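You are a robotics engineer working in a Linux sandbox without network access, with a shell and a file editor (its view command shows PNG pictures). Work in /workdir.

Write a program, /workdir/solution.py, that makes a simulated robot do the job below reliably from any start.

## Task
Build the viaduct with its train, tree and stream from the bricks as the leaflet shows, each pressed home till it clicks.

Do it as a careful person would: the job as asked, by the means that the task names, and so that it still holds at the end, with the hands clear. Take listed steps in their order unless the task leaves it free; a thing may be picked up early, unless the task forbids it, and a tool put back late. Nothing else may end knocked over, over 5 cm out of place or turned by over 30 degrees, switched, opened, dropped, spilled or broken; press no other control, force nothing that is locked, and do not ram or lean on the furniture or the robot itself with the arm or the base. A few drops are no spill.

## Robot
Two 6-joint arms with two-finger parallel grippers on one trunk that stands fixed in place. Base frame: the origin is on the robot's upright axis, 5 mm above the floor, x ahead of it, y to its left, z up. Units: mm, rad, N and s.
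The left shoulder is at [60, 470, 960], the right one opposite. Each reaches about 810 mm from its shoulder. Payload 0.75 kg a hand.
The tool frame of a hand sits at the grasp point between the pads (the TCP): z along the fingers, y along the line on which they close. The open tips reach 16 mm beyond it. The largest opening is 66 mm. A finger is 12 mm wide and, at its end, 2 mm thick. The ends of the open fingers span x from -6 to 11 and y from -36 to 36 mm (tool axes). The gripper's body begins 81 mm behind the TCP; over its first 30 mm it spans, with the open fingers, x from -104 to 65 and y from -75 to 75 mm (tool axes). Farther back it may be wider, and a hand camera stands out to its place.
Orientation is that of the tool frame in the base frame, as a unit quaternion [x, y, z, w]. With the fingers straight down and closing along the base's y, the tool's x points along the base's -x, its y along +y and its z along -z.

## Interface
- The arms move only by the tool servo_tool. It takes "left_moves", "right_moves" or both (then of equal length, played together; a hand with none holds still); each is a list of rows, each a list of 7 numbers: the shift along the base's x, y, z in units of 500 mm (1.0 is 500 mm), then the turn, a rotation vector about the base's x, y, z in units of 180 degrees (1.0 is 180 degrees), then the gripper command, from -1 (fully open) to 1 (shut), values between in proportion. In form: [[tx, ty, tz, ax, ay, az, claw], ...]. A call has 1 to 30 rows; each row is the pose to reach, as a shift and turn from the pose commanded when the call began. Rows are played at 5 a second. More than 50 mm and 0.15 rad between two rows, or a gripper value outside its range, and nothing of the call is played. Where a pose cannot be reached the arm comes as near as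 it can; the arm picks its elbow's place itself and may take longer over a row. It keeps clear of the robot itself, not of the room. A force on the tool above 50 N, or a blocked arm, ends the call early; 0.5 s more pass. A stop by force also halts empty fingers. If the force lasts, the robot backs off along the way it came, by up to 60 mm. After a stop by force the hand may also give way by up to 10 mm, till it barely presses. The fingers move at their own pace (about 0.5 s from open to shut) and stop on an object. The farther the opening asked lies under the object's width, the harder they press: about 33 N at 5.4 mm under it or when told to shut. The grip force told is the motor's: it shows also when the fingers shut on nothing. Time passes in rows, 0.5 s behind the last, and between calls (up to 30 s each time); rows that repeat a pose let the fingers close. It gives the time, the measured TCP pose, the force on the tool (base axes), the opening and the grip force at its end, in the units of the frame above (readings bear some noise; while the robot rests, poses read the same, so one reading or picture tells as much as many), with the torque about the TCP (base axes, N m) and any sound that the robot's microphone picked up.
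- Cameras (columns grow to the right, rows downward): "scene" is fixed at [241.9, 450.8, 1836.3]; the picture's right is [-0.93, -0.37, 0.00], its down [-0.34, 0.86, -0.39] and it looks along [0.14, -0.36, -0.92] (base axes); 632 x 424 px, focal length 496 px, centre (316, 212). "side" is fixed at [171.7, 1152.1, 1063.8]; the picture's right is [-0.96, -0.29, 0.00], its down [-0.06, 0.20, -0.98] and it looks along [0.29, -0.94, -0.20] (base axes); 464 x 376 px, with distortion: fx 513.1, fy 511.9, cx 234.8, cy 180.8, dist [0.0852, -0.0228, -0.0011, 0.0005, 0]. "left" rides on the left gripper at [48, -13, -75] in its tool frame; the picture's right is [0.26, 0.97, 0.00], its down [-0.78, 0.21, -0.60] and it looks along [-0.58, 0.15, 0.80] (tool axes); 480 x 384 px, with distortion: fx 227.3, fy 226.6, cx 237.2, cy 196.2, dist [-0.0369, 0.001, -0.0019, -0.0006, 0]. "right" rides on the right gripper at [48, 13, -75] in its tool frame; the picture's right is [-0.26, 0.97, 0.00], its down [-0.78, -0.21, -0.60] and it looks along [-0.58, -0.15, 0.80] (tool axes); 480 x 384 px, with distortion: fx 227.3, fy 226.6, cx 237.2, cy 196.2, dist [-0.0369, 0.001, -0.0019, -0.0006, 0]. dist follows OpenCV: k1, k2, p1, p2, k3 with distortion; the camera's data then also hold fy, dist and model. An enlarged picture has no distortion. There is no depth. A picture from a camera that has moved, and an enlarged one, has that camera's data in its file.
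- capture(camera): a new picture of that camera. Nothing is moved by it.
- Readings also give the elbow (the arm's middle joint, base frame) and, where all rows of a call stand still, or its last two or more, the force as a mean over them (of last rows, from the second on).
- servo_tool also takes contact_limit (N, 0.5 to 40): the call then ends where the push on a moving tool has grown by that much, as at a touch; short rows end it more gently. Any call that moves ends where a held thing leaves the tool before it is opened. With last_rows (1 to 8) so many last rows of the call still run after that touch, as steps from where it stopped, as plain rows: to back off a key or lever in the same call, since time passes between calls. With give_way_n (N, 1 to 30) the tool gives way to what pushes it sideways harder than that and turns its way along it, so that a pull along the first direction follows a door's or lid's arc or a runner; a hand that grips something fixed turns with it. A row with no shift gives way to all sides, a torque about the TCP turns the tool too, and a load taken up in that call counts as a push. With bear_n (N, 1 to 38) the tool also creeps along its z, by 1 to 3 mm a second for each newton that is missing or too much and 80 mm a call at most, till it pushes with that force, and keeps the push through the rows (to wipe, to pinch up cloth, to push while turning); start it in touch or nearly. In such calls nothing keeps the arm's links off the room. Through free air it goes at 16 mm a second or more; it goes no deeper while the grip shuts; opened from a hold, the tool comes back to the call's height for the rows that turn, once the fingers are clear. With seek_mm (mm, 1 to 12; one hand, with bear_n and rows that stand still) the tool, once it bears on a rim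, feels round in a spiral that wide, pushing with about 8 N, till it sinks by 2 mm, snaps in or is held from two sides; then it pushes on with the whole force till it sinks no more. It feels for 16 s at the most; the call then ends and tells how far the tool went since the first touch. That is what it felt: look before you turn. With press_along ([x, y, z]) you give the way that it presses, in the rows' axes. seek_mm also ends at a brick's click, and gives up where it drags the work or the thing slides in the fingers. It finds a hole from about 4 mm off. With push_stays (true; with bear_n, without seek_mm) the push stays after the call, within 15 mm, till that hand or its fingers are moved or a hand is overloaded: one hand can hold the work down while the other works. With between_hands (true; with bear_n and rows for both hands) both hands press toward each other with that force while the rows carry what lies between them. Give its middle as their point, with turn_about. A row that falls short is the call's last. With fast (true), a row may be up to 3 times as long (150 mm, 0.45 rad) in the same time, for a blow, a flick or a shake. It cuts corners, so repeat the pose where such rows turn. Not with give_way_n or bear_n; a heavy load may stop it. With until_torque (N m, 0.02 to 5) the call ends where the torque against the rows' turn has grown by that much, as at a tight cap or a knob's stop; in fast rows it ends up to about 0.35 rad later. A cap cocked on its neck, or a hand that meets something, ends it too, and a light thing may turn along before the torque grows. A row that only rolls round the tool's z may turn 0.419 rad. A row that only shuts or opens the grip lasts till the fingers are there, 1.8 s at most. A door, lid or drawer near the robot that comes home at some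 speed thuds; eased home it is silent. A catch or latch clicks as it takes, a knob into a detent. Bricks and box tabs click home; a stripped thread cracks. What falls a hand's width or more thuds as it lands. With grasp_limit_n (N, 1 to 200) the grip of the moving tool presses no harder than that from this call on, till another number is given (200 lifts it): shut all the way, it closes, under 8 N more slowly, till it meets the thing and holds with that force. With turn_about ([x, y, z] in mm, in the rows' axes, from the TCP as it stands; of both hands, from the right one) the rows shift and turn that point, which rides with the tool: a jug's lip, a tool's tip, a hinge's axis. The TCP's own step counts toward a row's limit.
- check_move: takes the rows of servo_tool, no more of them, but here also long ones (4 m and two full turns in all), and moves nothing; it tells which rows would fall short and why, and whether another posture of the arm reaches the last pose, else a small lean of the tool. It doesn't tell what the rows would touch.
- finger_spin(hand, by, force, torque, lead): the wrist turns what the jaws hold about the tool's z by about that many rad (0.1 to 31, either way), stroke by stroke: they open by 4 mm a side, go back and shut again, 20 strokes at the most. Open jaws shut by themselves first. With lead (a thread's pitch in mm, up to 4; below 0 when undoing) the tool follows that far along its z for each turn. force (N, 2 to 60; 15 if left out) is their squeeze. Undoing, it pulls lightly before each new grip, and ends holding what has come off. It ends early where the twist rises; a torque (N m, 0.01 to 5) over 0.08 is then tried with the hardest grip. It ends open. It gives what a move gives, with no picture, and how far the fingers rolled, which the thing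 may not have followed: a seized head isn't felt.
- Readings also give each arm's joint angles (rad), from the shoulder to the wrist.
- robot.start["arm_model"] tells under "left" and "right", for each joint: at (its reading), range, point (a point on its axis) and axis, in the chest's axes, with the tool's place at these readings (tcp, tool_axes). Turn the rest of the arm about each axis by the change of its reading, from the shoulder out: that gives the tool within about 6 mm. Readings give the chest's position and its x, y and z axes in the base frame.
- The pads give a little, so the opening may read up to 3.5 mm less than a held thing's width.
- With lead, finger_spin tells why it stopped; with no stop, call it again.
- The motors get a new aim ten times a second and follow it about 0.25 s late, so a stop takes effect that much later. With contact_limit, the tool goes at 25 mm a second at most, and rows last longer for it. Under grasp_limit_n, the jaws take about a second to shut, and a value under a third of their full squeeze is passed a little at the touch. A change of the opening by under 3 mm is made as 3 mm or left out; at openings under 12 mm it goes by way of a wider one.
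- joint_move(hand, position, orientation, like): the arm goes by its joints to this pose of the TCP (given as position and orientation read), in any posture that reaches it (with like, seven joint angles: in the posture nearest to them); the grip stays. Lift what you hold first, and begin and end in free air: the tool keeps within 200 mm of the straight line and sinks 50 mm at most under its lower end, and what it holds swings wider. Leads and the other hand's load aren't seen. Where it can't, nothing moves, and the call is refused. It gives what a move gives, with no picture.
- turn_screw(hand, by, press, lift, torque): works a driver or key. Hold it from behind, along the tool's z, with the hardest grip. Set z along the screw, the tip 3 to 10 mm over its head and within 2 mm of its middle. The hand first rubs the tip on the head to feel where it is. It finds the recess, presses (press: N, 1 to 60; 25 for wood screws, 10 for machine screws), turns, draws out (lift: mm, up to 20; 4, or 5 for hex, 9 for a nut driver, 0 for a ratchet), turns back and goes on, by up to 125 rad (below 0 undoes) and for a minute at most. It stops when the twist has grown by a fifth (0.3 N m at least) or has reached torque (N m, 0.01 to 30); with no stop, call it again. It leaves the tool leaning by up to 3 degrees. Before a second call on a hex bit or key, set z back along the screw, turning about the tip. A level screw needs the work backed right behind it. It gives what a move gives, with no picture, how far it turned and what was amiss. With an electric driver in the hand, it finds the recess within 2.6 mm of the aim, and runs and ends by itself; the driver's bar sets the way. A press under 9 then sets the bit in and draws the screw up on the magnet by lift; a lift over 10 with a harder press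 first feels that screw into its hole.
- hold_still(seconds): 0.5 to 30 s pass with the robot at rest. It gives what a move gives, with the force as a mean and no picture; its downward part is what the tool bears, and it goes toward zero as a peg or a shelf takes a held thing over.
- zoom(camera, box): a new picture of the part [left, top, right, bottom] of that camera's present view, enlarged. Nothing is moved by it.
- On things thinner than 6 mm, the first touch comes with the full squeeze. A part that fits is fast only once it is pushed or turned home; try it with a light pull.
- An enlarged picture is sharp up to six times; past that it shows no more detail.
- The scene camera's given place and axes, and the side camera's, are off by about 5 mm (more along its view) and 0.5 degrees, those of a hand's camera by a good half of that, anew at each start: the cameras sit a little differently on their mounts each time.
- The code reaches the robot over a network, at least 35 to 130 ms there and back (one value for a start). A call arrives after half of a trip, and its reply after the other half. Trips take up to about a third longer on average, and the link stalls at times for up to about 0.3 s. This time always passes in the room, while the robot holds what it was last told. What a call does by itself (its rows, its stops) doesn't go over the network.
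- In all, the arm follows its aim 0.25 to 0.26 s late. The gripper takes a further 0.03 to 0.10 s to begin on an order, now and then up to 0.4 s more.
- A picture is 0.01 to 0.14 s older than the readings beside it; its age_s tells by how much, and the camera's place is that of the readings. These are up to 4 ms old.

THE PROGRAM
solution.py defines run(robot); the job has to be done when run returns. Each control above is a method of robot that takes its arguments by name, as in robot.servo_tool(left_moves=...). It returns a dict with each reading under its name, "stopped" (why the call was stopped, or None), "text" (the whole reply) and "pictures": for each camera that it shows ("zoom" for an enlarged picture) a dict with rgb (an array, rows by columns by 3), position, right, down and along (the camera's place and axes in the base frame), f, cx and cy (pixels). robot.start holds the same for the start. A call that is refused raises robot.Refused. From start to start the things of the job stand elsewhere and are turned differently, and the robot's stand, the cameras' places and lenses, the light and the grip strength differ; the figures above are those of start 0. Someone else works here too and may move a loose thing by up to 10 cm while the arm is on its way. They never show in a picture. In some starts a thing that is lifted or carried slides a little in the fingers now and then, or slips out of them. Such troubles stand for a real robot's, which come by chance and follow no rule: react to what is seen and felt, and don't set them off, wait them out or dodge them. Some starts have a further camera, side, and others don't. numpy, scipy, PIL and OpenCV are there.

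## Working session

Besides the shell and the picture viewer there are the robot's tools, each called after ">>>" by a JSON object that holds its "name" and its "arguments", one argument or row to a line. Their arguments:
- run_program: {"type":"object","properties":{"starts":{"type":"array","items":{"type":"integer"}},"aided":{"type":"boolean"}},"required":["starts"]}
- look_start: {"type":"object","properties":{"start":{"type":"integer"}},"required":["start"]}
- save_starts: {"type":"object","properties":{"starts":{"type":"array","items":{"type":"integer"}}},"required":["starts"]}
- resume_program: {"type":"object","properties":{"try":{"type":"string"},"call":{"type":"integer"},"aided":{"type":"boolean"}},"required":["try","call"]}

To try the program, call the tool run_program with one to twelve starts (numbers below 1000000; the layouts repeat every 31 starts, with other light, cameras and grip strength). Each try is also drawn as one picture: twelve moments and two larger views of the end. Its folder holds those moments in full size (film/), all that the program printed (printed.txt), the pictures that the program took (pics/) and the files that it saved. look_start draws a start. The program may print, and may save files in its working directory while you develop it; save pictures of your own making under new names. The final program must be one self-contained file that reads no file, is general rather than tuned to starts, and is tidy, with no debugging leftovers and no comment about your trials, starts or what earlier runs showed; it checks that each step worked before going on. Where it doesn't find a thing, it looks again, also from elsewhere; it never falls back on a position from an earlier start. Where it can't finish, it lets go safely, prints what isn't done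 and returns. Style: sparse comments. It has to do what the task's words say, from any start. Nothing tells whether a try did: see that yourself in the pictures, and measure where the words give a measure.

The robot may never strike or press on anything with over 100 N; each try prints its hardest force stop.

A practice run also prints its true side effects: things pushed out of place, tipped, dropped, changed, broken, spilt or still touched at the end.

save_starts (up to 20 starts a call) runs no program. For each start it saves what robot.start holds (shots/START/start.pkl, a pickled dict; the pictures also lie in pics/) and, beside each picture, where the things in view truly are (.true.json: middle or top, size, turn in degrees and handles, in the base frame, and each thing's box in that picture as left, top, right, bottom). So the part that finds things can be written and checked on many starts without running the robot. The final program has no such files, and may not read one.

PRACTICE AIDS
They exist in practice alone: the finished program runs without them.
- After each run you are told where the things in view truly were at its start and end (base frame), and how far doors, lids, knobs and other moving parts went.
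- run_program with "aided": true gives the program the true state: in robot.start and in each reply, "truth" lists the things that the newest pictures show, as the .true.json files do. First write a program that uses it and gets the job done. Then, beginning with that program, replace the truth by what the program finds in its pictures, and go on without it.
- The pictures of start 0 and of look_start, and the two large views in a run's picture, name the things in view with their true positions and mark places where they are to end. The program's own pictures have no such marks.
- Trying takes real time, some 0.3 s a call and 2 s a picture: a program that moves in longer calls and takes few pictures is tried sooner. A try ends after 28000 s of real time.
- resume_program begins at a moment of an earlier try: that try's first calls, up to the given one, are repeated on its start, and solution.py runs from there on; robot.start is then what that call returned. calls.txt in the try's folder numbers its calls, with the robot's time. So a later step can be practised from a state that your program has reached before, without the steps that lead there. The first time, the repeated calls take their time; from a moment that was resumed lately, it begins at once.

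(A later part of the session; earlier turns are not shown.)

```bash
cd /workdir && cat src/a_base.py src/b_vision.py
```

```text
"""Builds the brick viaduct of the leaflet with two arms, guided by the studs that the cameras see.

Lengths are in mm. A piece's frame lies at the middle of its underside, x along its length.
A hand's tip frame has the tool's axes and lies between the ends of the fingers.
"""
from collections import namedtuple
from contextlib import suppress
from copy import copy

import cv2
import numpy as np
from numpy.linalg import inv
from scipy.optimize import linear_sum_assignment
from scipy.sparse.csgraph import connected_components
from scipy.spatial import cKDTree
from scipy.spatial.transform import Rotation

PITCH, BRICK, PLATE, STUD = 16.0, 19.2, 6.4, 4.0
STUD_RADII = (4.7, 3.1)

Kind = namedtuple("Kind", "columns rows height colour shape")
KINDS = {
    "base plate": Kind(14, 6, PLATE, (60, 150, 60), "box"),
    "beige brick": Kind(2, 2, BRICK, (235, 220, 175), "box"),
    "grey brick": Kind(2, 2, BRICK, (165, 165, 165), "box"),
    "arch": Kind(6, 2, BRICK, (235, 220, 175), "arch"),
    "deck plate": Kind(4, 2, PLATE, (95, 95, 95), "box"),
    "yellow brick": Kind(3, 2, BRICK, (245, 190, 45), "box"),
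    "black brick": Kind(4, 2, BRICK, (55, 50, 45), "box"),
    "red brick": Kind(2, 2, BRICK, (215, 40, 35), "box"),
    "red slope": Kind(2, 2, BRICK, (215, 40, 35), "slope"),
    "white plate": Kind(3, 2, PLATE, (240, 240, 240), "box"),
    "blue plate": Kind(3, 2, PLATE, (65, 105, 190), "box"),
    "brown round brick": Kind(2, 2, BRICK, (130, 80, 50), "round"),
    "lime round brick": Kind(2, 2, BRICK, (195, 225, 90), "round"),
}

# The leaflet's steps. Each piece: its middle in studs from the base plate's front left corner,
# the height of its underside above the plate, and its quarter turns.
DECK = 3 * BRICK + PLATE
LEAFLET = [
    [("beige brick", column, 4, 0, 0) for column in (1, 7, 13)],
    [("grey brick", column, 4, BRICK, 0) for column in (1, 7, 13)],
    [("arch", column, 4, 2 * BRICK, 0) for column in (4, 10)],
    [("deck plate", column, 4, 3 * BRICK, 0) for column in (3, 7, 11)],
    [("yellow brick", 3.5, 4, DECK, 0), ("black brick", 8, 4, DECK, 0)],
    [("red brick", 7, 4, DECK + BRICK, 0), ("red slope", 9, 4, DECK + BRICK, 0)],
    [("white plate", 6.5, 4, DECK + 2 * BRICK, 0)],
    [("blue plate", 4, 1.5, 0, 1), ("brown round brick", 10, 1, 0, 0)],
    [("lime round brick", 10, 1, BRICK, 0)],
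]
STEPS = [entry for step in LEAFLET for entry in step]

WORKSPACE = np.array([[200.0, -560.0], [780.0, 740.0]])
TABLE_GUESS = 740.0
TRUNK_FRONT, TRUNK_TOP = 192.0, 852.0
LEAFLET_GAP, LEAFLET_SLOPE, LEAFLET_HEIGHT = 20.0, 3.0, 330.0

OPEN, PICK_OPENING, RELEASE_OPENING = 66.0, 46.0, 40.0
HOVER = 38.0
WHOLE_VIEW, CLOSE_VIEW, FINGER_VIEW = [0, 0, 480, 384], [80, 0, 400, 256], [100, 60, 380, 284]
RELAY_COST = 6.0
BRINK, SHARED = 7.0, 100.0
TIP_IN_TOOL = (3.0, 0.0, 16.0)
STIFFNESS = 230e3
JOINTS = [0, 1, 3, 4, 5, 6]
DEG = np.pi / 180


class Trouble(Exception):
    """A step did not work out."""


# ---------------------------------------------------------------- geometry

def rot(vector):
    return cv2.Rodrigues(np.asarray(vector, float))[0]


def rotvec(R):
    return Rotation.from_matrix(R).as_rotvec()


def pose(R, p=(0, 0, 0)):
    T = np.eye(4)
    T[:3, :3], T[:3, 3] = R, p
    return T


def shift(x=0.0, y=0.0, z=0.0):
    return pose(np.eye(3), (x, y, z))


def flat(x, y, z, yaw):
    return pose(rot((0, 0, yaw)), (x, y, z))


def twist(six):
    return pose(rot(six[3:]), six[:3])


def untwist(T):
    return np.r_[T[:3, 3], rotvec(T[:3, :3])]


def carry(T, points):
    return points @ T[:3, :3].T + T[:3, 3]


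def yaw_of(T):
    return np.arctan2(T[1, 0], T[0, 0])


def norm(vectors):
    return np.linalg.norm(vectors, axis=-1)


def grid(*axes):
    return np.stack(np.meshgrid(*axes, indexing="ij"), -1).reshape(-1, len(axes)).astype(float)


def along(a, b, spacing=2.0, margin=1.5):
    """Points on the segment a-b, and its direction at each."""
    a, b = np.array(a, float), np.array(b, float)
    length = norm(b - a)
    steps = np.linspace(margin, length - margin, max(2, int(length / spacing)))
    direction = np.tile((b - a) / length, (len(steps), 1))
    return a + steps[:, None] * direction, direction


class Piece:
    def __init__(self, name, T):
        self.name, self.T, self.kind, self.seat = name, T, KINDS[name], np.eye(4)
        columns, rows, self.height = self.kind[:3]
        self.half = np.array([columns, rows]) * PITCH / 2 - 0.2
        self.top = self.height + STUD
        self.studs = grid((np.arange(columns) - (columns - 1) / 2) * PITCH,
                          (np.arange(rows) - (rows - 1) / 2) * PITCH, [self.top])
        self.turns = (0, 1, 2, 3) if columns == rows else (0, 2)
        if self.kind.shape == "slope":
            self.studs, self.turns = self.studs[:2], (0,)

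    def edges(self, eye):
        """Points and directions of the body's edges that face an eye (in the piece's frame)."""
        (a, b), h = self.half, self.height
        if self.kind.shape == "round":
            angle = np.arange(0, 360, 6) * DEG
            angle = angle[np.abs(np.sin(2 * angle)) < 0.7]
            out = np.c_[np.cos(angle), np.sin(angle), 0 * angle]
            ahead, facing = out[:, [1, 0, 2]] * (-1, 1, 0), out @ eye > a + 2
            return np.r_[out * a + (0, 0, h), out[facing] * a], np.r_[ahead, ahead[facing]]
        outline = [(-a, 0), (a, 0), (a, h), (-a, h)]
        if self.kind.shape == "slope":
            outline[2:3] = [(a, h / 4), (0, h)]
        corners = np.array(outline)
        ahead = np.roll(corners, -1, 0) - corners
        facing = ((eye[[0, 2]] - corners) * ahead[:, ::-1] * (1, -1)).sum(1) > 0
        lines = []
        for i, ((x, z), (dx, dz)) in enumerate(zip(corners, ahead)):
            if facing[i] or facing[i - 1]:
                lines.append(along((x, -b, z), (x, b, z)))
            for y in (-b, b):
                side_seen = eye[1] * np.sign(y) > b + 8 and (i or self.kind.shape != "arch")
                if facing[i] or side_seen:
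                    lines.append(along((x, y, z), (x + dx, y, z + dz)))
        return tuple(np.vstack(part) for part in zip(*lines))

    def hides(self, eye, points, margin=1.0):
        """Which of the points the piece hides from the eye."""
        to_own = inv(self.T)
        return blocked(carry(to_own, eye), carry(to_own, points),
                       np.r_[-self.half - margin, 0.5], np.r_[self.half + margin, self.height + 1])

    def distance(self, points):
        local = carry(inv(self.T), points)
        outside = np.abs(local - (0, 0, self.top / 2)) - np.r_[self.half, self.top / 2]
        return norm(np.maximum(outside, 0)) + np.minimum(outside.max(-1), 0)


def blocked(eye, points, low, high):
    """Whether the lines from the eye to the points pass through a box."""
    ray = points - eye + 1e-9
    a, b = (low - eye) / ray, (high - eye) / ray
    enter, leave = np.minimum(a, b).max(-1), np.maximum(a, b).min(-1)
    return (enter < leave) & (enter < 1) & (leave > 0)


# ---------------------------------------------------------------- pictures

class View:
    """One undistorted picture with its camera."""

    def __init__(self, picture):
        self.rgb = picture["rgb"]
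        self.K = np.array([[picture["f"], 0, picture["cx"] - 0.5],
                           [0, picture.get("fy", picture["f"]), picture["cy"] - 0.5], [0, 0, 1]])
        if "dist" in picture:
            self.rgb = cv2.undistort(self.rgb, self.K, np.array(picture["dist"], float))
        axes = np.c_[picture["right"], picture["down"], picture["along"]]
        self.T = pose(Rotation.from_matrix(axes).as_matrix(), picture["position"])
        self.log = np.log(self.rgb.astype(np.float32) + 15)
        self.size = np.array(self.rgb.shape[1::-1])
        self.clear = np.ones(self.rgb.shape[:2], np.float32)

    def pixels(self, points):
        return points[..., :2] / np.maximum(points[..., 2:], 1) * np.diag(self.K)[:2] + self.K[:2, 2]

    def on_plane(self, M, pixels, z):
        """Where pixels lie at height z of a frame whose pose in the camera is M."""
        C = inv(M)
        rays = np.c_[pixels, np.ones(len(pixels))] @ (C[:3, :3] @ inv(self.K)).T
        return C[:3, 3] + rays * (z - C[2, 3]) / np.minimum(rays[:, 2:], -1e-3)

    def box(self, middle, zoom):
        """The part of the picture round a pixel that is enlarged so many times."""
        size = self.size / zoom
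        corner = np.clip(middle - size / 2, 0, self.size - size)
        return [int(round(edge)) for edge in np.r_[corner, corner + size]]

    def shows(self, points):
        return (sample(self.clear, self.pixels(points)) > 0.99) & (points[..., 2] > 20)

    def from_above(self, image, M, z, low, high, step):
        H = self.K @ M[:3] @ np.array([[step, 0, low[0]], [0, step, low[1]], [0, 0, z], [0, 0, 1]])
        size = tuple(int(n) for n in (np.array(high) - low) / step)
        return cv2.warpPerspective(image, H, size, flags=cv2.INTER_LINEAR | cv2.WARP_INVERSE_MAP,
                                   borderMode=cv2.BORDER_REPLICATE)

    def rings(self, M, z, low, high, step=1 / 3, least=0.55):
        """Tops of studs at height z within a rectangle of the frame M: places and strengths."""
        tops = ring_score(self.from_above(self.log, M, z, low, high, step), step)
        # A stud's foot makes a second ring, nearer to the point under the camera.
        eye = inv(M)[:3, 3]
        part = STUD / (eye[2] - z + STUD)
        feet = cv2.warpAffine(tops, np.c_[np.eye(2) * (1 - part), (eye[:2] - low) / step * part], tops.shape[::-1],
                              flags=cv2.INTER_CUBIC | cv2.WARP_INVERSE_MAP)
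        score = tops + 0.35 * feet
        highest = cv2.dilate(score, np.ones((int(10 / step) | 1,) * 2, np.uint8))
        j, i = np.array(np.nonzero(((score >= highest) & (score > least))[1:-1, 1:-1])) + 1
        x = i + vertex(score[j, i - 1], score[j, i], score[j, i + 1])
        y = j + vertex(score[j - 1, i], score[j, i], score[j + 1, i])
        points = np.c_[x * step + low[0], y * step + low[1], np.full(len(x), z)]
        whole = self.shows(carry(M, rims(points))).all(1)
        return points[whole], score[j, i][whole]

    def edge_near(self, pixels, normals, reach):
        """For each pixel, how far along its normal the best edge lies, and how strong it is."""
        offsets = np.arange(-reach - 1, reach + 1.1, 0.5)
        line = pixels[:, None] + offsets[:, None] * normals[:, None]
        sideways = normals[:, None, ::-1] * (1, -1)
        profile = sum(sample(self.log, line + k * sideways) for k in (-2, -1, 0, 1, 2)) / 5
        strength = norm(profile[:, 3:] - profile[:, :-3])
        offsets = (offsets[3:] + offsets[:-3]) / 2
        inner = strength[:, 1:-1]
        peak = (inner >= strength[:, :-2]) & (inner >= strength[:, 2:])
        best = (peak * inner * np.exp(-(offsets[1:-1] / reach) ** 2)).argmax(1)
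        rows = np.arange(len(best))
        fine = vertex(*(strength[rows, best + k] for k in range(3)))
        return offsets[best + 1] + 0.5 * np.clip(fine, -1, 1), (peak * inner)[rows, best]


def sample(image, pixels):
    at = np.asarray(pixels, np.float32).reshape(-1, 2)
    parts = [cv2.remap(image, at[None, k:k + 30000], None, cv2.INTER_LINEAR)[0]
             for k in range(0, len(at), 30000)]
    values = np.concatenate(parts) if parts else np.zeros(0)
    return values.reshape(np.shape(pixels)[:-1] + image.shape[2:])


def vertex(before, at, after):
    return (after - before) / (2 * (2 * at - before - after) + 1e-9)


def rims(studs):
    return studs[:, None] + STUD_RADII[0] * np.array([[1, 0, 0], [-1, 0, 0], [0, 1, 0], [0, -1, 0]])


def ring_score(image, step):
    """How well the edges round each pixel run along the two circles of a stud's top."""
    image = cv2.GaussianBlur(image, (0, 0), 0.7)
    gx = cv2.Sobel(image, cv2.CV_32F, 1, 0, scale=1 / (8 * step))
    gy = cv2.Sobel(image, cv2.CV_32F, 0, 1, scale=1 / (8 * step))
    xx, yy, xy = (cv2.transform(a * b, np.ones((1, 3))) for a, b in ((gx, gx), (gy, gy), (gx, gy)))
    size = np.sqrt(xx + yy + 1e-6)
    scale = size * (size / 2 + cv2.GaussianBlur(size, (0, 0), 2 / step) / 2 + 0.02)
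    y, x = np.mgrid[-int(6 / step):int(6 / step) + 1, -int(6 / step):int(6 / step) + 1] * step
    weight = sum(np.exp(-0.5 * ((np.hypot(x, y) - r) / 0.3) ** 2) / r for r in STUD_RADII)
    kernel = weight / weight.sum() * np.exp(2j * np.arctan2(y, x))
    return (cv2.filter2D((xx - yy) / scale, -1, kernel.real.copy())
            + cv2.filter2D(2 * xy / scale, -1, kernel.imag.copy()))


def normals_of(view, M, points, directions):
    pixels = view.pixels(carry(M, points))
    ahead = view.pixels(carry(M, points + 0.1 * directions)) - pixels
    return pixels, ahead[:, ::-1] * (-1, 1) / (norm(ahead)[:, None] + 1e-12)


def stud_marks(studs, pixels, sigma=0.08):
    """Marks are rows of: point of the model, pixel, normal, spread in mm."""
    each = np.ones(len(studs))
    return np.vstack([np.c_[studs, pixels, np.outer(each, normal), each * sigma] for normal in np.eye(2)])


def edge_marks(view, M, points, directions, reach):
    if not len(points):
        return np.zeros((0, 8))
    pixels, normals = normals_of(view, M, points, directions)
    per_mm = view.K[0, 0] / np.median(carry(M, points)[:, 2])
    offsets, strength = view.edge_near(pixels, normals, max(2.0, round(reach * per_mm)))
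    marks = np.c_[points, pixels + offsets[:, None] * normals, normals, np.full(len(points), 0.2)]
    return marks[strength > 0.03]


def misfit(view, M, marks):
    """By how many mm each mark misses."""
    seen = carry(M, marks[:, :3])
    return ((view.pixels(seen) - marks[:, 3:5]) * marks[:, 5:7]).sum(1) * seen[:, 2] / view.K[0, 0]


def fit_pose(view, M, marks, prior, start=None, widths=(20, 8, 4, 2.5, 2.5, 2.5)):
    """The twist that brings a model at M onto its marks, given its prior covariance; and its covariance."""
    six = np.zeros(6) if start is None else start.copy()
    known = inv(prior)
    for width in widths:
        miss = misfit(view, M @ twist(six), marks)
        J = np.array([misfit(view, M @ twist(six + d), marks) - miss for d in np.eye(6) * 1e-4]).T * 1e4
        weight = 1 / (marks[:, 7] ** 2 + (miss / width) ** 2)
        covariance = inv(known + J.T * weight @ J)
        six -= covariance @ (known @ six + J.T @ (weight * miss))
    return six, covariance


def spread(*sigmas):
    return np.diag(np.square(sigmas))


def finger_outline(opening):
    """Points and directions of the fingers' outline in the tip frame, the fingers to their left."""
    lines = []
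    for side in (-1, 1):
        y = opening / 2
        corners = np.array([[9.65, y + 13.38, -25], [4.95, y + 1.43, 0], [4.95, y - 0.15, 0],
                            [-4.95, y - 0.15, 0], [-11.97, y + 1.79, -20]]) * (1, side, 1)
        for a, b in ((0, 1), (2, 3), (3, 4)):
            points, directions = along(corners[a], corners[b], norm(corners[a] - corners[b]) / 12)
            lines.append((points, directions * side))
    return tuple(np.vstack(part) for part in zip(*lines))


def locate_fingers(view, mount, opening):
    """The camera's true pose in the tip frame, from the outline of the fingers."""
    points, directions = finger_outline(opening)
    M, best = inv(mount), np.zeros(3)
    grey = view.rgb.max(2).astype(np.float32) ** 0.5
    for step, count in ((2.0, 9), (0.6, 4)):
        normals = normals_of(view, M @ shift(*best), points, directions)[1] * 2 * step
        blurred = cv2.GaussianBlur(grey, (0, 0), 1.5 * step)
        shifts = best + grid(*[np.arange(-count, count + 1) * step] * 3)
        pixels = view.pixels(carry(M, points + shifts[:, None]))
        contrast = sample(blurred, pixels + normals) - sample(blurred, pixels - normals)
        best = shifts[np.minimum(contrast, 4).mean(1).argmax()]
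    six = np.r_[best, 0, 0, 0]
    for reach in (1.2, 0.6):
        marks = edge_marks(view, M @ twist(six), points, directions, reach)
        six = fit_pose(view, M, marks, spread(6, 6, 6, 0.002, 0.002, 0.002), six, (4, 2, 1, 0.5))[0]
    M = M @ twist(six)
    if np.sum(np.abs(misfit(view, M, marks)) < 0.25) < 0.6 * len(points):
        raise Trouble("the fingers do not stand out")
    return inv(M)


def mask_fingers(view, mount, opening):
    for side in (-1, 1):
        corners = [(sign * (5.5 + widening * back), side * (opening / 2 + out + leaning * back), -back)
                   for back in (-0.5, 62) for sign in (-1, 1)
                   for out, leaning, widening in ((-0.5, 0.09, 0.36 if sign < 0 else 0.2), (2, 0.55, 0.2))]
        pixels = view.pixels(carry(inv(mount), np.array(corners)))
        cv2.fillConvexPoly(view.clear, cv2.convexHull(pixels.round().astype(np.int32)), 0)
```

```bash
cd /workdir && cat src/c_arm.py src/d_survey.py
```

```text
# ---------------------------------------------------------------- arms

class Arm:
    """The kinematics of one arm, as its motors read."""

    def __init__(self, model, chest):
        self.at = np.array(model["at"])[JOINTS]
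        self.limits = np.array(model["range"])[JOINTS]
        self.points = carry(chest, np.array(model["point"])[JOINTS])
        axes = np.array(model["axis"])[JOINTS] @ chest[:3, :3].T
        self.axes = axes / norm(axes)[:, None]
        self.home = chest @ pose(Rotation.from_matrix(np.transpose(model["tool_axes"])).as_matrix(), model["tcp"])
        self.shoulder, elbow, wrist = self.points[[1, 2, 4]]
        self.links = norm(np.array([elbow - self.shoulder, wrist - elbow, self.home[:3, 3] - wrist]))
        self.signs = np.sign([self.axes[0, 2], 1, 1, self.axes[3] @ (wrist - elbow), 1,
                              self.axes[5] @ self.home[:3, 2]])
        self.zero = np.zeros(6)
        self.zero = self.at - self.angles(self.home)

    def frames(self, q):
        T, frames = np.eye(4), []
        for axis, point, turn in zip(self.axes, self.points, q - self.at):
            R = rot(axis * turn)
            T = T @ pose(R, point - R @ point)
            frames.append(T)
        return frames

    def tool(self, q):
        return self.frames(q)[-1] @ self.home

    def jacobian(self, q, point):
        frames = self.frames(q)
        axes = np.array([T[:3, :3] @ axis for T, axis in zip(frames, self.axes)])
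        points = np.array([carry(T, p) for T, p in zip(frames, self.points)])
        return np.r_[np.cross(axes, point - points).T, axes.T]

    def angles(self, T):
        """Joint angles, elbow up, for tool poses (any leading shape)."""
        upper, fore, hand = self.links
        x, y, z = np.moveaxis(T[..., :3, 3] - hand * T[..., :3, 2] - self.shoulder, -1, 0)
        swing, far = np.arctan2(y, x), np.sqrt(x * x + y * y + z * z)
        bend = np.arccos(np.clip((far ** 2 - upper ** 2 - fore ** 2) / (2 * upper * fore), -1, np.cos(0.27)))
        lean = np.arctan2(np.hypot(x, y), z) - np.arctan2(fore * np.sin(bend), upper + fore * np.cos(bend))
        c, s, cf, sf = (f(a)[..., None] for a in (swing, lean + bend) for f in (np.cos, np.sin))
        outward, across = c * T[..., 0, :3] + s * T[..., 1, :3], c * T[..., 1, :3] - s * T[..., 0, :3]
        under, ahead = cf * outward - sf * T[..., 2, :3], sf * outward + cf * T[..., 2, :3]
        wrist = (np.arctan2(across[..., 2], under[..., 2]), np.arccos(np.clip(ahead[..., 2], -1, 1)),
                 np.arctan2(ahead[..., 1], -ahead[..., 0]))
        return np.stack((swing, lean, bend) + wrist, -1) * self.signs + self.zero

    def room(self, q):
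        """The angle left to the nearest joint limit, straight elbow or straight wrist."""
        to_limits = np.minimum(q - self.limits[:, 0], self.limits[:, 1] - q).min(-1)
        return np.minimum(to_limits, np.minimum((q[..., 2] - self.zero[2] - 0.3) / 2.5, q[..., 4] - 0.2))


class Hand:
    """Moves one hand, and learns from its camera where the fingers truly are."""

    # Unknown errors: offsets and gains of the joints, the arm's seat, the tool, and a rest that changes with posture.
    SIGMAS = np.r_[0.015, 0.015, 0.02, 0.04, 0.04, 0.04, [0.005] * 6,
                   9, 9, 15, 0.01, 0.01, 0.01, 1, 1, 1, 0.005, 0.005, 0.005, 1, 1, 1, 0.004, 0.004, 0.004]

    def __init__(self, robot, side):
        self.robot, self.side, self.clicks = robot, side, 0
        start = robot.start
        self.arm = Arm(start["arm_model"][side], pose(np.eye(3), start["chest position"]))
        self.errors, self.doubt = np.zeros(len(self.SIGMAS)), spread(*self.SIGMAS)
        self.read(start)
        self.lens = View(start["pictures"][side])
        self.mount = inv(self.tip()) @ self.lens.T
        self.lens.clear = cv2.rectangle(0 * self.lens.clear, CLOSE_VIEW[:2], CLOSE_VIEW[2:], 1, cv2.FILLED)
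        mask_fingers(self.lens, self.mount, 2 * PITCH)
        self.command, self.asked, self.last_look = self.q, OPEN, self.q
        self.friction = np.c_[[0.0015, 0.012, 0.007, 0.004, 0.004, 0.002], np.full(6, 0.01), np.zeros(6)]
        self.friction_doubt = np.tile(spread(0.003, 0.012, 0.003), (6, 1, 1))
        self.sense, self.trim = np.zeros(6), np.zeros(6)
        outward = np.sign(self.arm.shoulder[1])
        self.berth = grip(outward * np.pi / 2, 0, (50, outward * 250, 1010))
        self.held = self.hold = self.refuge = None
        self.parked = False

    def read(self, reply):
        self.reply = reply
        q = np.array(reply[self.side + "_joint angles"])[JOINTS]
        p = self.arm.tool(q)[:3, 3]
        J = self.arm.jacobian(q, p)[:3]
        self.q = q + J.T @ np.linalg.solve(J @ J.T + 100 ** 2 * np.eye(3), reply[self.side + "_position"] - p)
        self.opening = reply[self.side + "_gripper_width"]
        self.force = np.array(reply[self.side + "_contact_force"])
        self.listen(reply)

    def listen(self, reply):
        heard = str(reply.get("heard"))
        self.clicks += heard.count("click") - heard.count("pop")

    def flaws(self, errors):
        offsets, gains, seat, tool, rest = errors.reshape(5, 6)
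        seat = shift(*self.arm.shoulder) @ twist(seat) @ shift(*-self.arm.shoulder)
        return offsets - gains * self.arm.at, 1 + gains, seat, shift(*TIP_IN_TOOL) @ twist(tool + rest)

    def tip(self, q=None, errors=None):
        offsets, gains, seat, fingers = self.flaws(self.errors if errors is None else errors)
        return seat @ self.arm.tool(offsets + gains * (self.q if q is None else q)) @ fingers

    def angles(self, tips):
        offsets, gains, seat, fingers = self.flaws(self.errors)
        return (self.arm.angles(inv(seat) @ tips @ inv(fingers)) - offsets) / gains

    def send(self, commands):
        """Plays joint commands as rows."""
        rows, start = [], self.arm.tool(self.command)
        for q in commands:
            T = self.arm.tool(q)
            turn = rotvec(T[:3, :3] @ start[:3, :3].T)
            rows.append(np.r_[(T - start)[:3, 3] / 500, turn / np.pi, 1 - 2 * self.asked / OPEN].tolist())
        try:
            self.read(self.robot.servo_tool(**{self.side + "_moves": rows}))
        except self.robot.Refused as refusal:
            raise Trouble(str(refusal)) from refusal
        self.command, self.parked = commands[-1], False
        if self.reply["stopped"]:
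            self.command = self.q
            raise Trouble(self.reply["stopped"])

    def take_command(self):
        """Sets the commanded pose outright, since rows only tell changes to it."""
        q = self.angles(shift(z=15) @ self.tip())
        T = self.arm.tool(q)
        try:
            self.read(self.robot.joint_move(hand=self.side, position=T[:3, 3].tolist(),
                                            orientation=Rotation.from_matrix(T[:3, :3]).as_quat().tolist(),
                                            like=np.insert(q, 2, 0).tolist()))
            self.command = q
        except self.robot.Refused:
            pass

    def loads(self, q):
        """What holds each joint back: friction against its last motion, weight, and a steady rest."""
        return np.c_[self.sense, self.arm.jacobian(q, self.arm.tool(q)[:3, 3])[2] / 400, np.ones(6)]

    def follow(self, before, path):
        """Leads each joint along the path by as much as it is held back."""
        commands = []
        for q in path:
            self.sense = np.clip(self.sense + (q - before) / 0.002, -1, 1)
            commands.append(q + self.trim + (self.loads(q) * self.friction).sum(1))
            before = q
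        commands = self.divided([self.command] + commands)
        for k in range(0, len(commands), 30):
            self.send(commands[k:k + 30])

    def divided(self, stops, stride=49, turn=0.148):
        path = []
        for start, end in zip(stops, stops[1:]):
            poses = [self.arm.tool(start + (end - start) * t) for t in np.linspace(0, 1, 5)]
            steps = np.array([untwist(inv(a) @ b) for a, b in zip(poses, poses[1:])])
            count = int(4 * max(norm(steps[:, :3]).max() / stride, norm(steps[:, 3:]).max() / turn)) + 1
            path += [start + (end - start) * (k + 1) / count for k in range(count)]
        return path

    def swing(self, *stops):
        """Goes through joint postures in free air, eases into the last and notes the lag left there."""
        path = [self.q] + self.divided((self.q,) + stops, 42, 0.135)
        last = path[-1] - path[-2]
        self.trim = np.zeros(6)
        self.follow(self.q, path[1:-1] + [path[-1] - part * last for part in (0.35, 0.08, 0)])
        loads = self.loads(self.q)
        surprise = self.command - self.q - (loads * self.friction).sum(1)
        pull = np.einsum("jab,jb->ja", self.friction_doubt, loads)
        gain = pull / ((pull * loads).sum(1, keepdims=True) + 0.004 ** 2)
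        self.friction += gain * np.clip(surprise, -0.03, 0.03)[:, None]
        self.friction_doubt += spread(0.0001, 0.0005, 0.0002) - gain[:, :, None] * pull[:, None]

    def line(self, start, end):
        """Joint postures on the straight way from one tip pose to another."""
        count = int(np.ceil(norm((end - start)[:3, 3]) / 40))
        return [self.angles(shift(*(start - end)[:3, 3] * k / count) @ end) for k in range(count)][::-1]

    def slide(self, end):
        self.swing(*self.line(self.tip(), end))

    def nearest(self, tip):
        """Joint angles for a pose close by, with the wrist making up for a small lag of the first joint."""
        step = self.angles(tip) - self.angles(self.tip())
        lag = step[0] if abs(step[0]) < 0.005 else 0
        J = self.arm.jacobian(self.q, carry(tip, np.array([0, 0, 6]))) * np.c_[[1, 1, 1, 10, 10, 60]]
        return self.q + step + lag * np.r_[-1, np.linalg.pinv(J[:, 1:]) @ J[:, 0]]

    def dab(self, tip):
        """Lifts the hand a little and lets it down to a pose: sticky joints cannot make a small step."""
        path = [self.nearest(shift(z=z) @ tip) for z in (6, 2.5, 0)]
        self.follow(path[-1], path)

    def correct(self, tip):
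        self.trim = np.clip(self.trim + 0.5 * (self.nearest(tip) - self.q), -0.025, 0.025)

    def reach(self, tip, leeway):
        self.slide(tip)
        for _ in range(6):
            miss = (self.tip() - tip)[:3, 3]
            if abs(miss[2]) < leeway and norm(miss[:2]) < 2.5:
                break
            self.correct(tip)
            self.dab(tip)

    def give(self):
        """The lead of the joints that presses the tip straight down with one newton."""
        return -self.arm.jacobian(self.q, (self.arm.tool(self.q) @ shift(*TIP_IN_TOOL))[:3, 3])[2] / STIFFNESS

    def press(self, force):
        """Presses down, then eases off until the hand bears only its own weight."""
        self.sense = np.zeros(6)
        slack, push = self.q + (self.loads(self.q) * self.friction).sum(1), force * self.give()
        self.send(self.divided([self.command + push * part for part in (0, 0.4, 0.8, 1, 1, 0.3)] + [slack]))

    def open_to(self, opening):
        self.asked = opening
        self.send([self.command])

    def picture(self, box):
        reply = self.robot.zoom(camera=self.side, box=box)
        self.listen(reply)
        view = View(reply["pictures"]["zoom"])
        mask_fingers(view, self.mount, self.opening)
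        return view

    def camera(self, errors=None):
        return self.tip(errors=errors) @ self.mount

    def expect(self, T):
        """The pose in the camera of a frame T, and how it changes with the arm's errors."""
        fade = np.exp(-norm((self.q - self.last_look) * (1, 1, 1, 0.5, 0.5, 0.2)) / 2)
        keep = np.r_[np.ones(24), np.full(6, fade)]
        self.errors, self.last_look = self.errors * keep, self.q
        self.doubt = self.doubt * np.outer(keep, keep) + spread(*self.SIGMAS) * (1 - keep ** 2)
        M = inv(self.camera()) @ T
        nudges = np.diag(self.SIGMAS) * 0.01
        H = np.array([untwist(inv(M) @ inv(self.camera(self.errors + d)) @ T) for d in nudges]).T
        return M, H / np.diag(nudges)

    def learn(self, H, prior, six, covariance):
        gain = self.doubt @ H.T @ inv(prior)
        self.errors = self.errors + gain @ six
        self.doubt = self.doubt - gain @ (prior - covariance) @ gain.T


def grip(heading, lean, at=(0, 0, 0)):
    """The tip's pose with the camera toward the heading and the wrist leaning that way."""
    return pose(rot((0, 0, heading)) @ rot((0, lean, 0)) @ np.diag([1.0, -1, -1]), at)


# ---------------------------------------------------------------- finding the pieces

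class Cluster:
    """Stud tops on one square lattice, as seen from an eye and projected on a level plane."""

    def __init__(self, points, strengths, yaw, eye):
        self.points, self.strengths, self.yaw, self.eye = points, strengths, yaw, eye
        local = (points - points[norm(points - points.mean(0)).argmin()]) @ rot((0, 0, yaw))[:, :2]
        pitch = np.median(cKDTree(local).query(local, 2)[0][:, 1])
        self.cells = np.round(local / pitch)
        self.cells -= self.cells.min(0)

    def at_height(self, z):
        return self.eye + (self.points - self.eye) * (z - self.eye[2]) / (self.points[0, 2] - self.eye[2])

    def fit(self, z):
        """The frame of the first cell if the studs lie at height z, and their true height by their spacing."""
        seen, cells = self.at_height(z) @ (1, 1j, 0), self.cells @ (PITCH, 1j * PITCH)
        arms = cells - cells.mean()
        factor = (seen * arms.conj()).sum() / (np.abs(arms) ** 2).sum()
        origin = seen.mean() - cells.mean() * factor / abs(factor)
        return flat(origin.real, origin.imag, z, np.angle(factor)), self.eye[2] + (z - self.eye[2]) / abs(factor)

    def placements(self, piece, floor):
        """All poses of a piece standing on the floor that put some of its studs on this lattice."""
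        frame = self.fit(floor + piece.top)[0]
        for quarter in range(4):
            turn = flat(0, 0, 0, quarter * np.pi / 2)
            studs = carry(turn, piece.studs)
            slack = np.round(self.cells.max(0) - np.ptp(studs[:, :2], axis=0) / PITCH)
            for cell in grid(*[np.arange(min(n, 0), max(n, 0) + 1) for n in slack]):
                yield frame @ shift(*(np.r_[cell * PITCH, 0] - studs.min(0))) @ turn

    def agreement(self, piece):
        """Studs found less studs missing or left over."""
        studs = carry(piece.T, piece.studs)
        on_piece = cKDTree(studs).query(self.at_height(studs[0, 2]))[0] < 5
        return np.where(on_piece, 1, -1) @ self.strengths - 0.6 * (len(studs) - on_piece.sum())


def clusters_of(points, strengths, eye, tolerance):
    if len(points) < 2:
        return []
    pairs = cKDTree(points).query_pairs(PITCH * (1 + tolerance), output_type="ndarray")
    links = (points[pairs[:, 1]] - points[pairs[:, 0]]) @ (1, 1j, 0)
    keep = np.abs(links) > PITCH * (1 - tolerance)
    for _ in range(2):
        pairs, links = pairs[keep], links[keep]
        joined = np.zeros((len(points),) * 2, bool)
        joined[tuple(pairs.T)] = True
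        count, labels = connected_components(joined, directed=False)
        fourfold, means = np.exp(4j * np.angle(links)), np.zeros(count, complex)
        np.add.at(means, labels[pairs[:, 0]], fourfold * strengths[pairs].prod(1))
        keep = np.abs(np.angle(fourfold * means[labels[pairs[:, 0]]].conj())) < 6 * tolerance
    return [Cluster(points[labels == k], strengths[labels == k], np.angle(means[k]) / 4, eye)
            for k in np.flatnonzero(means)]


def gather_rings(views, z):
    """The stud tops near height z in pictures from one place, without doubles."""
    points, strengths = [], []
    for view in views:
        corners = view.on_plane(inv(view.T), grid((0, view.size[0]), (0, view.size[1])), z)[:, :2]
        low, high = np.maximum(corners.min(0), WORKSPACE[0]), np.minimum(corners.max(0), WORKSPACE[1])
        found = view.rings(inv(view.T), z, low, np.maximum(high, low + 50), step=0.45, least=0.64)
        points.append(found[0])
        strengths.append(found[1])
    points, strengths = np.vstack(points), np.concatenate(strengths)
    rivals = cKDTree(points).query_ball_point(points, 6)
    best = [k for k, near in enumerate(rivals) if near[strengths[near].argmax()] == k]
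    return points[best], strengths[best]


def colour_of(view, piece):
    middle = piece.studs.mean(0) - (0, 0, STUD / 2)
    reach = np.ptp(piece.studs, axis=0) / 2 + 3
    spots = middle + grid(np.linspace(-1, 1, 7), np.linspace(-1, 1, 7), [0]) * reach
    return np.median(sample(view.log, view.pixels(carry(inv(view.T) @ piece.T, spots))), 0)


def colour_gap(colour, piece):
    difference = colour - np.log(np.array(piece.kind.colour) + 15.0)
    return np.hypot(norm(difference - difference.mean()) / 0.15, difference.mean() / 0.3)


def outline_strength(views, piece):
    view = min(views, key=lambda v: np.abs(v.pixels((inv(v.T) @ piece.T)[:3, 3]) / v.size - 0.5).max())
    M = inv(view.T) @ piece.T
    return view.edge_near(*normals_of(view, M, *piece.edges(inv(M)[:3, 3])), 2.0)[1].mean()


def identify(clusters, names, views, overview, tint, table):
    """Gives the names to the clusters that suit them best in studs, height and colour."""
    costs, pieces = np.full((len(names), len(clusters) + len(names)), 7.0), {}
    for name in set(names):
        for k, cluster in enumerate(clusters):
            options = [Piece(name, T) for T in cluster.placements(Piece(name, None), table)]
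            piece = max(options, key=cluster.agreement)
            if cluster.agreement(piece) > 0:
                options = [p for p in options if cluster.agreement(p) > cluster.agreement(piece) - 1e-6]
                piece = max(options, key=lambda p: outline_strength(views, p))
            top = table + piece.top
            leeway = (cluster.eye[2] - top) * (0.004 + 0.012 / np.sqrt(cluster.cells.var(0).sum() * len(cluster.cells)))
            costs[np.array(names) == name, k] = (
                6 * (1 - cluster.agreement(piece) / cluster.strengths.sum()) + 3 / cluster.strengths.sum()
                + colour_gap(colour_of(overview, piece) - tint, piece)
                + min(abs(cluster.fit(top)[1] - top) / (leeway + 2), 3))
            pieces[name, k] = piece
    return [pieces[names[i], k] for i, k in zip(*linear_sum_assignment(costs)) if k < len(clusters)]


def find_mat(view, pieces):
    """The sides of the mat that the pieces lie on, as rows of outward direction and distance; the far side first."""
    middles = np.array([piece.T[:3, 3] for piece in pieces])
    M, steps = inv(view.T), np.arange(-500, 500, 2.0)
    between = (middles[:, None] + middles).reshape(-1, 3) / 2
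    difference = view.log - np.median(sample(view.log, view.pixels(carry(M, between))), 0)
    unlike = np.tanh(np.hypot(difference.std(2) / 0.2, difference.mean(2) / 2))
    options = []
    for angle in np.arange(-30, 30, 0.4) * DEG:
        frame = flat(*middles.mean(0), angle)
        image, local = view.from_above(unlike, M @ frame, 0, (-500, -500), (500, 500), 2.0), carry(inv(frame), middles)
        sides = []
        for axis, sign in ((0, 1), (0, -1), (1, 1), (1, -1)):
            beside = (steps > local[:, 1 - axis].min()) & (steps < local[:, 1 - axis].max())
            profile = np.percentile(image.compress(beside, axis), 35, axis)
            inner, outer = np.roll(profile, 2 * sign), np.roll(profile, -2 * sign)
            beyond = sign * steps - (sign * local[:, axis]).max()
            rise = (outer - inner) * (np.abs(beyond - 50) < 60)
            k = (rise / (inner + 0.5)).argmax()
            rise = np.gradient(profile * sign)[k - 3:k + 4].clip(1e-6) ** 2
            edge = frame[:2, 3] @ frame[:2, axis] + np.average(steps[k - 3:k + 4], weights=rise)
            sides.append(np.r_[sign * frame[:2, axis], sign * edge, rise.sum()])
        options.append(np.array(sides))
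    return max(options, key=lambda sides: np.sqrt(sides[:, 3]).sum())[:, :3]


def scene_tiles(robot, overview, z):
    """Enlarged pictures that cover the part of the workspace which the scene camera shows."""
    M = inv(overview.T)
    spots = carry(M, grid(*[np.arange(low, high + 1, 20) for low, high in zip(*WORKSPACE)], [z]))
    spots = spots[overview.shows(spots)]
    zoom = np.clip(1.6 * np.median(spots[:, 2]) / overview.K[0, 0], 1, 6)
    pixels = overview.pixels(spots)
    step = overview.size / zoom - 8
    cells = np.unique((pixels - pixels.min(0)) // step, axis=0)
    return [View(robot.zoom(camera="scene", box=overview.box(middle, zoom))["pictures"]["zoom"])
            for middle in pixels.min(0) + (cells + 0.5) * step]


class Site:
    """What is known of the table, the model on its base plate and the loose pieces."""

    def __init__(self, table):
        self.table, self.base = table, Piece("base plate", None)
        self.model, self.loose = [self.base], []
        self.to_do = STEPS
        self.home = self.spots = self.mat = None

    def margin(self, points):
        """How far points lie within the mat."""
        return (self.mat[:, 2] - points[..., :2] @ self.mat[:, :2].T).min(-1)

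    def target(self, name, column, row, level, turns):
        x, y = (np.array([column, row]) - np.array(self.base.kind[:2]) / 2) * PITCH
        return Piece(name, self.base.T @ flat(x, y, PLATE + level, turns * np.pi / 2))

    def joints(self, target):
        """Where the underside of a piece takes in studs of the model, in its own frame."""
        studs = np.vstack([carry(inv(target.T) @ piece.T, piece.studs) for piece in self.model])
        return studs[(np.abs(studs - (0, 0, STUD)) < np.r_[target.half, 1]).all(1)] * (1, 1, 0)

    def free_side(self, target):
        """The direction, in a piece's own frame, away from the parts of the model that it must pass closely."""
        away = np.zeros(2)
        for side in np.r_[np.eye(2), -np.eye(2)]:
            beside = carry(target.T, grid(*(side * (target.half + 3))[:, None], np.arange(STUD + 1, 60, 5)))
            away -= side * any(piece.distance(beside).min() < 0 for piece in self.model)
        return away

    def relief(self, without, daring=0.0):
        pieces = [piece for piece in self.model + self.loose if piece not in without]
        return Relief(pieces, self.table, self.mat[0] + (0, 0, LEAFLET_GAP + daring))

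    def add(self, piece, T):
        piece.T, piece.seat = T, inv(self.base.T) @ T
        self.loose.remove(piece)
        self.model.append(piece)
        self.to_do = self.to_do[1:]

    def take_back(self, T):
        self.loose.append(Piece(self.model.pop().name, T))
        self.to_do = STEPS[len(self.model) - 1:]

    def move_model(self, T):
        for piece in self.model:
            piece.T = T @ piece.seat

    def find_model(self, cluster, rings, overview):
        tree, before = cKDTree(rings), self.base.T

        def score(T):
            self.move_model(T)
            studs = carry(T, self.base.studs)
            met = tree.query(studs[in_sight(overview, overview.T, studs, self.model)])[0] < 3
            return met.sum() - 0.5 * (~met).sum() + (0 if before is None else 5 * T[:2, 0] @ before[:2, 0])

        self.move_model(max(cluster.placements(self.base, self.table), key=score))

    def strangers(self, points, eye, known):
        """Which of the ring centres do not belong to the known pieces."""
        on_table = eye + (points - eye) * (self.table - eye[2]) / (points[:, 2:] - eye[2])
        return ~np.any([piece.hides(eye, on_table, 3) for piece in known], 0)

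    def survey(self, robot):
        overview = View(robot.capture(camera="scene")["pictures"]["scene"])
        eye, z = overview.T[:3, 3], self.table + BRICK
        views = scene_tiles(robot, overview, z)
        points, strengths = gather_rings(views, z)
        plate = max(clusters_of(points, strengths, eye, 0.07), key=lambda c: len(c.cells), default=None)
        if plate is None or len(plate.cells) < 14:
            raise Trouble("the base plate is not in sight")
        if self.home is None:
            self.table = plate.fit(z)[1] - self.base.top
        self.find_model(plate, eye + (points - eye) * (self.table + self.base.top - eye[2]) / (z - eye[2]), overview)
        free = self.strangers(points, eye, self.model)
        clusters, tint = clusters_of(points[free], strengths[free], eye, 0.11), np.zeros(3)
        for _ in range(3):
            self.loose = identify(clusters, [entry[0] for entry in self.to_do], views, overview, tint, self.table)
            tint = np.median([colour_of(overview, piece) - np.log(np.array(piece.kind.colour) + 15.0)
                              for piece in self.loose + [self.base]], 0)
        if self.home is None:
            self.lay_out(overview)

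    def lay_out(self, overview):
        """Notes where the base plate belongs and where pieces may be laid down."""
        self.home, self.mat = self.base.T, find_mat(overview, self.model + self.loose)
        spots = grid(*[np.arange(low, high, 14) for low, high in zip(*WORKSPACE)])
        self.spots = spots[self.margin(spots) > 22]
```

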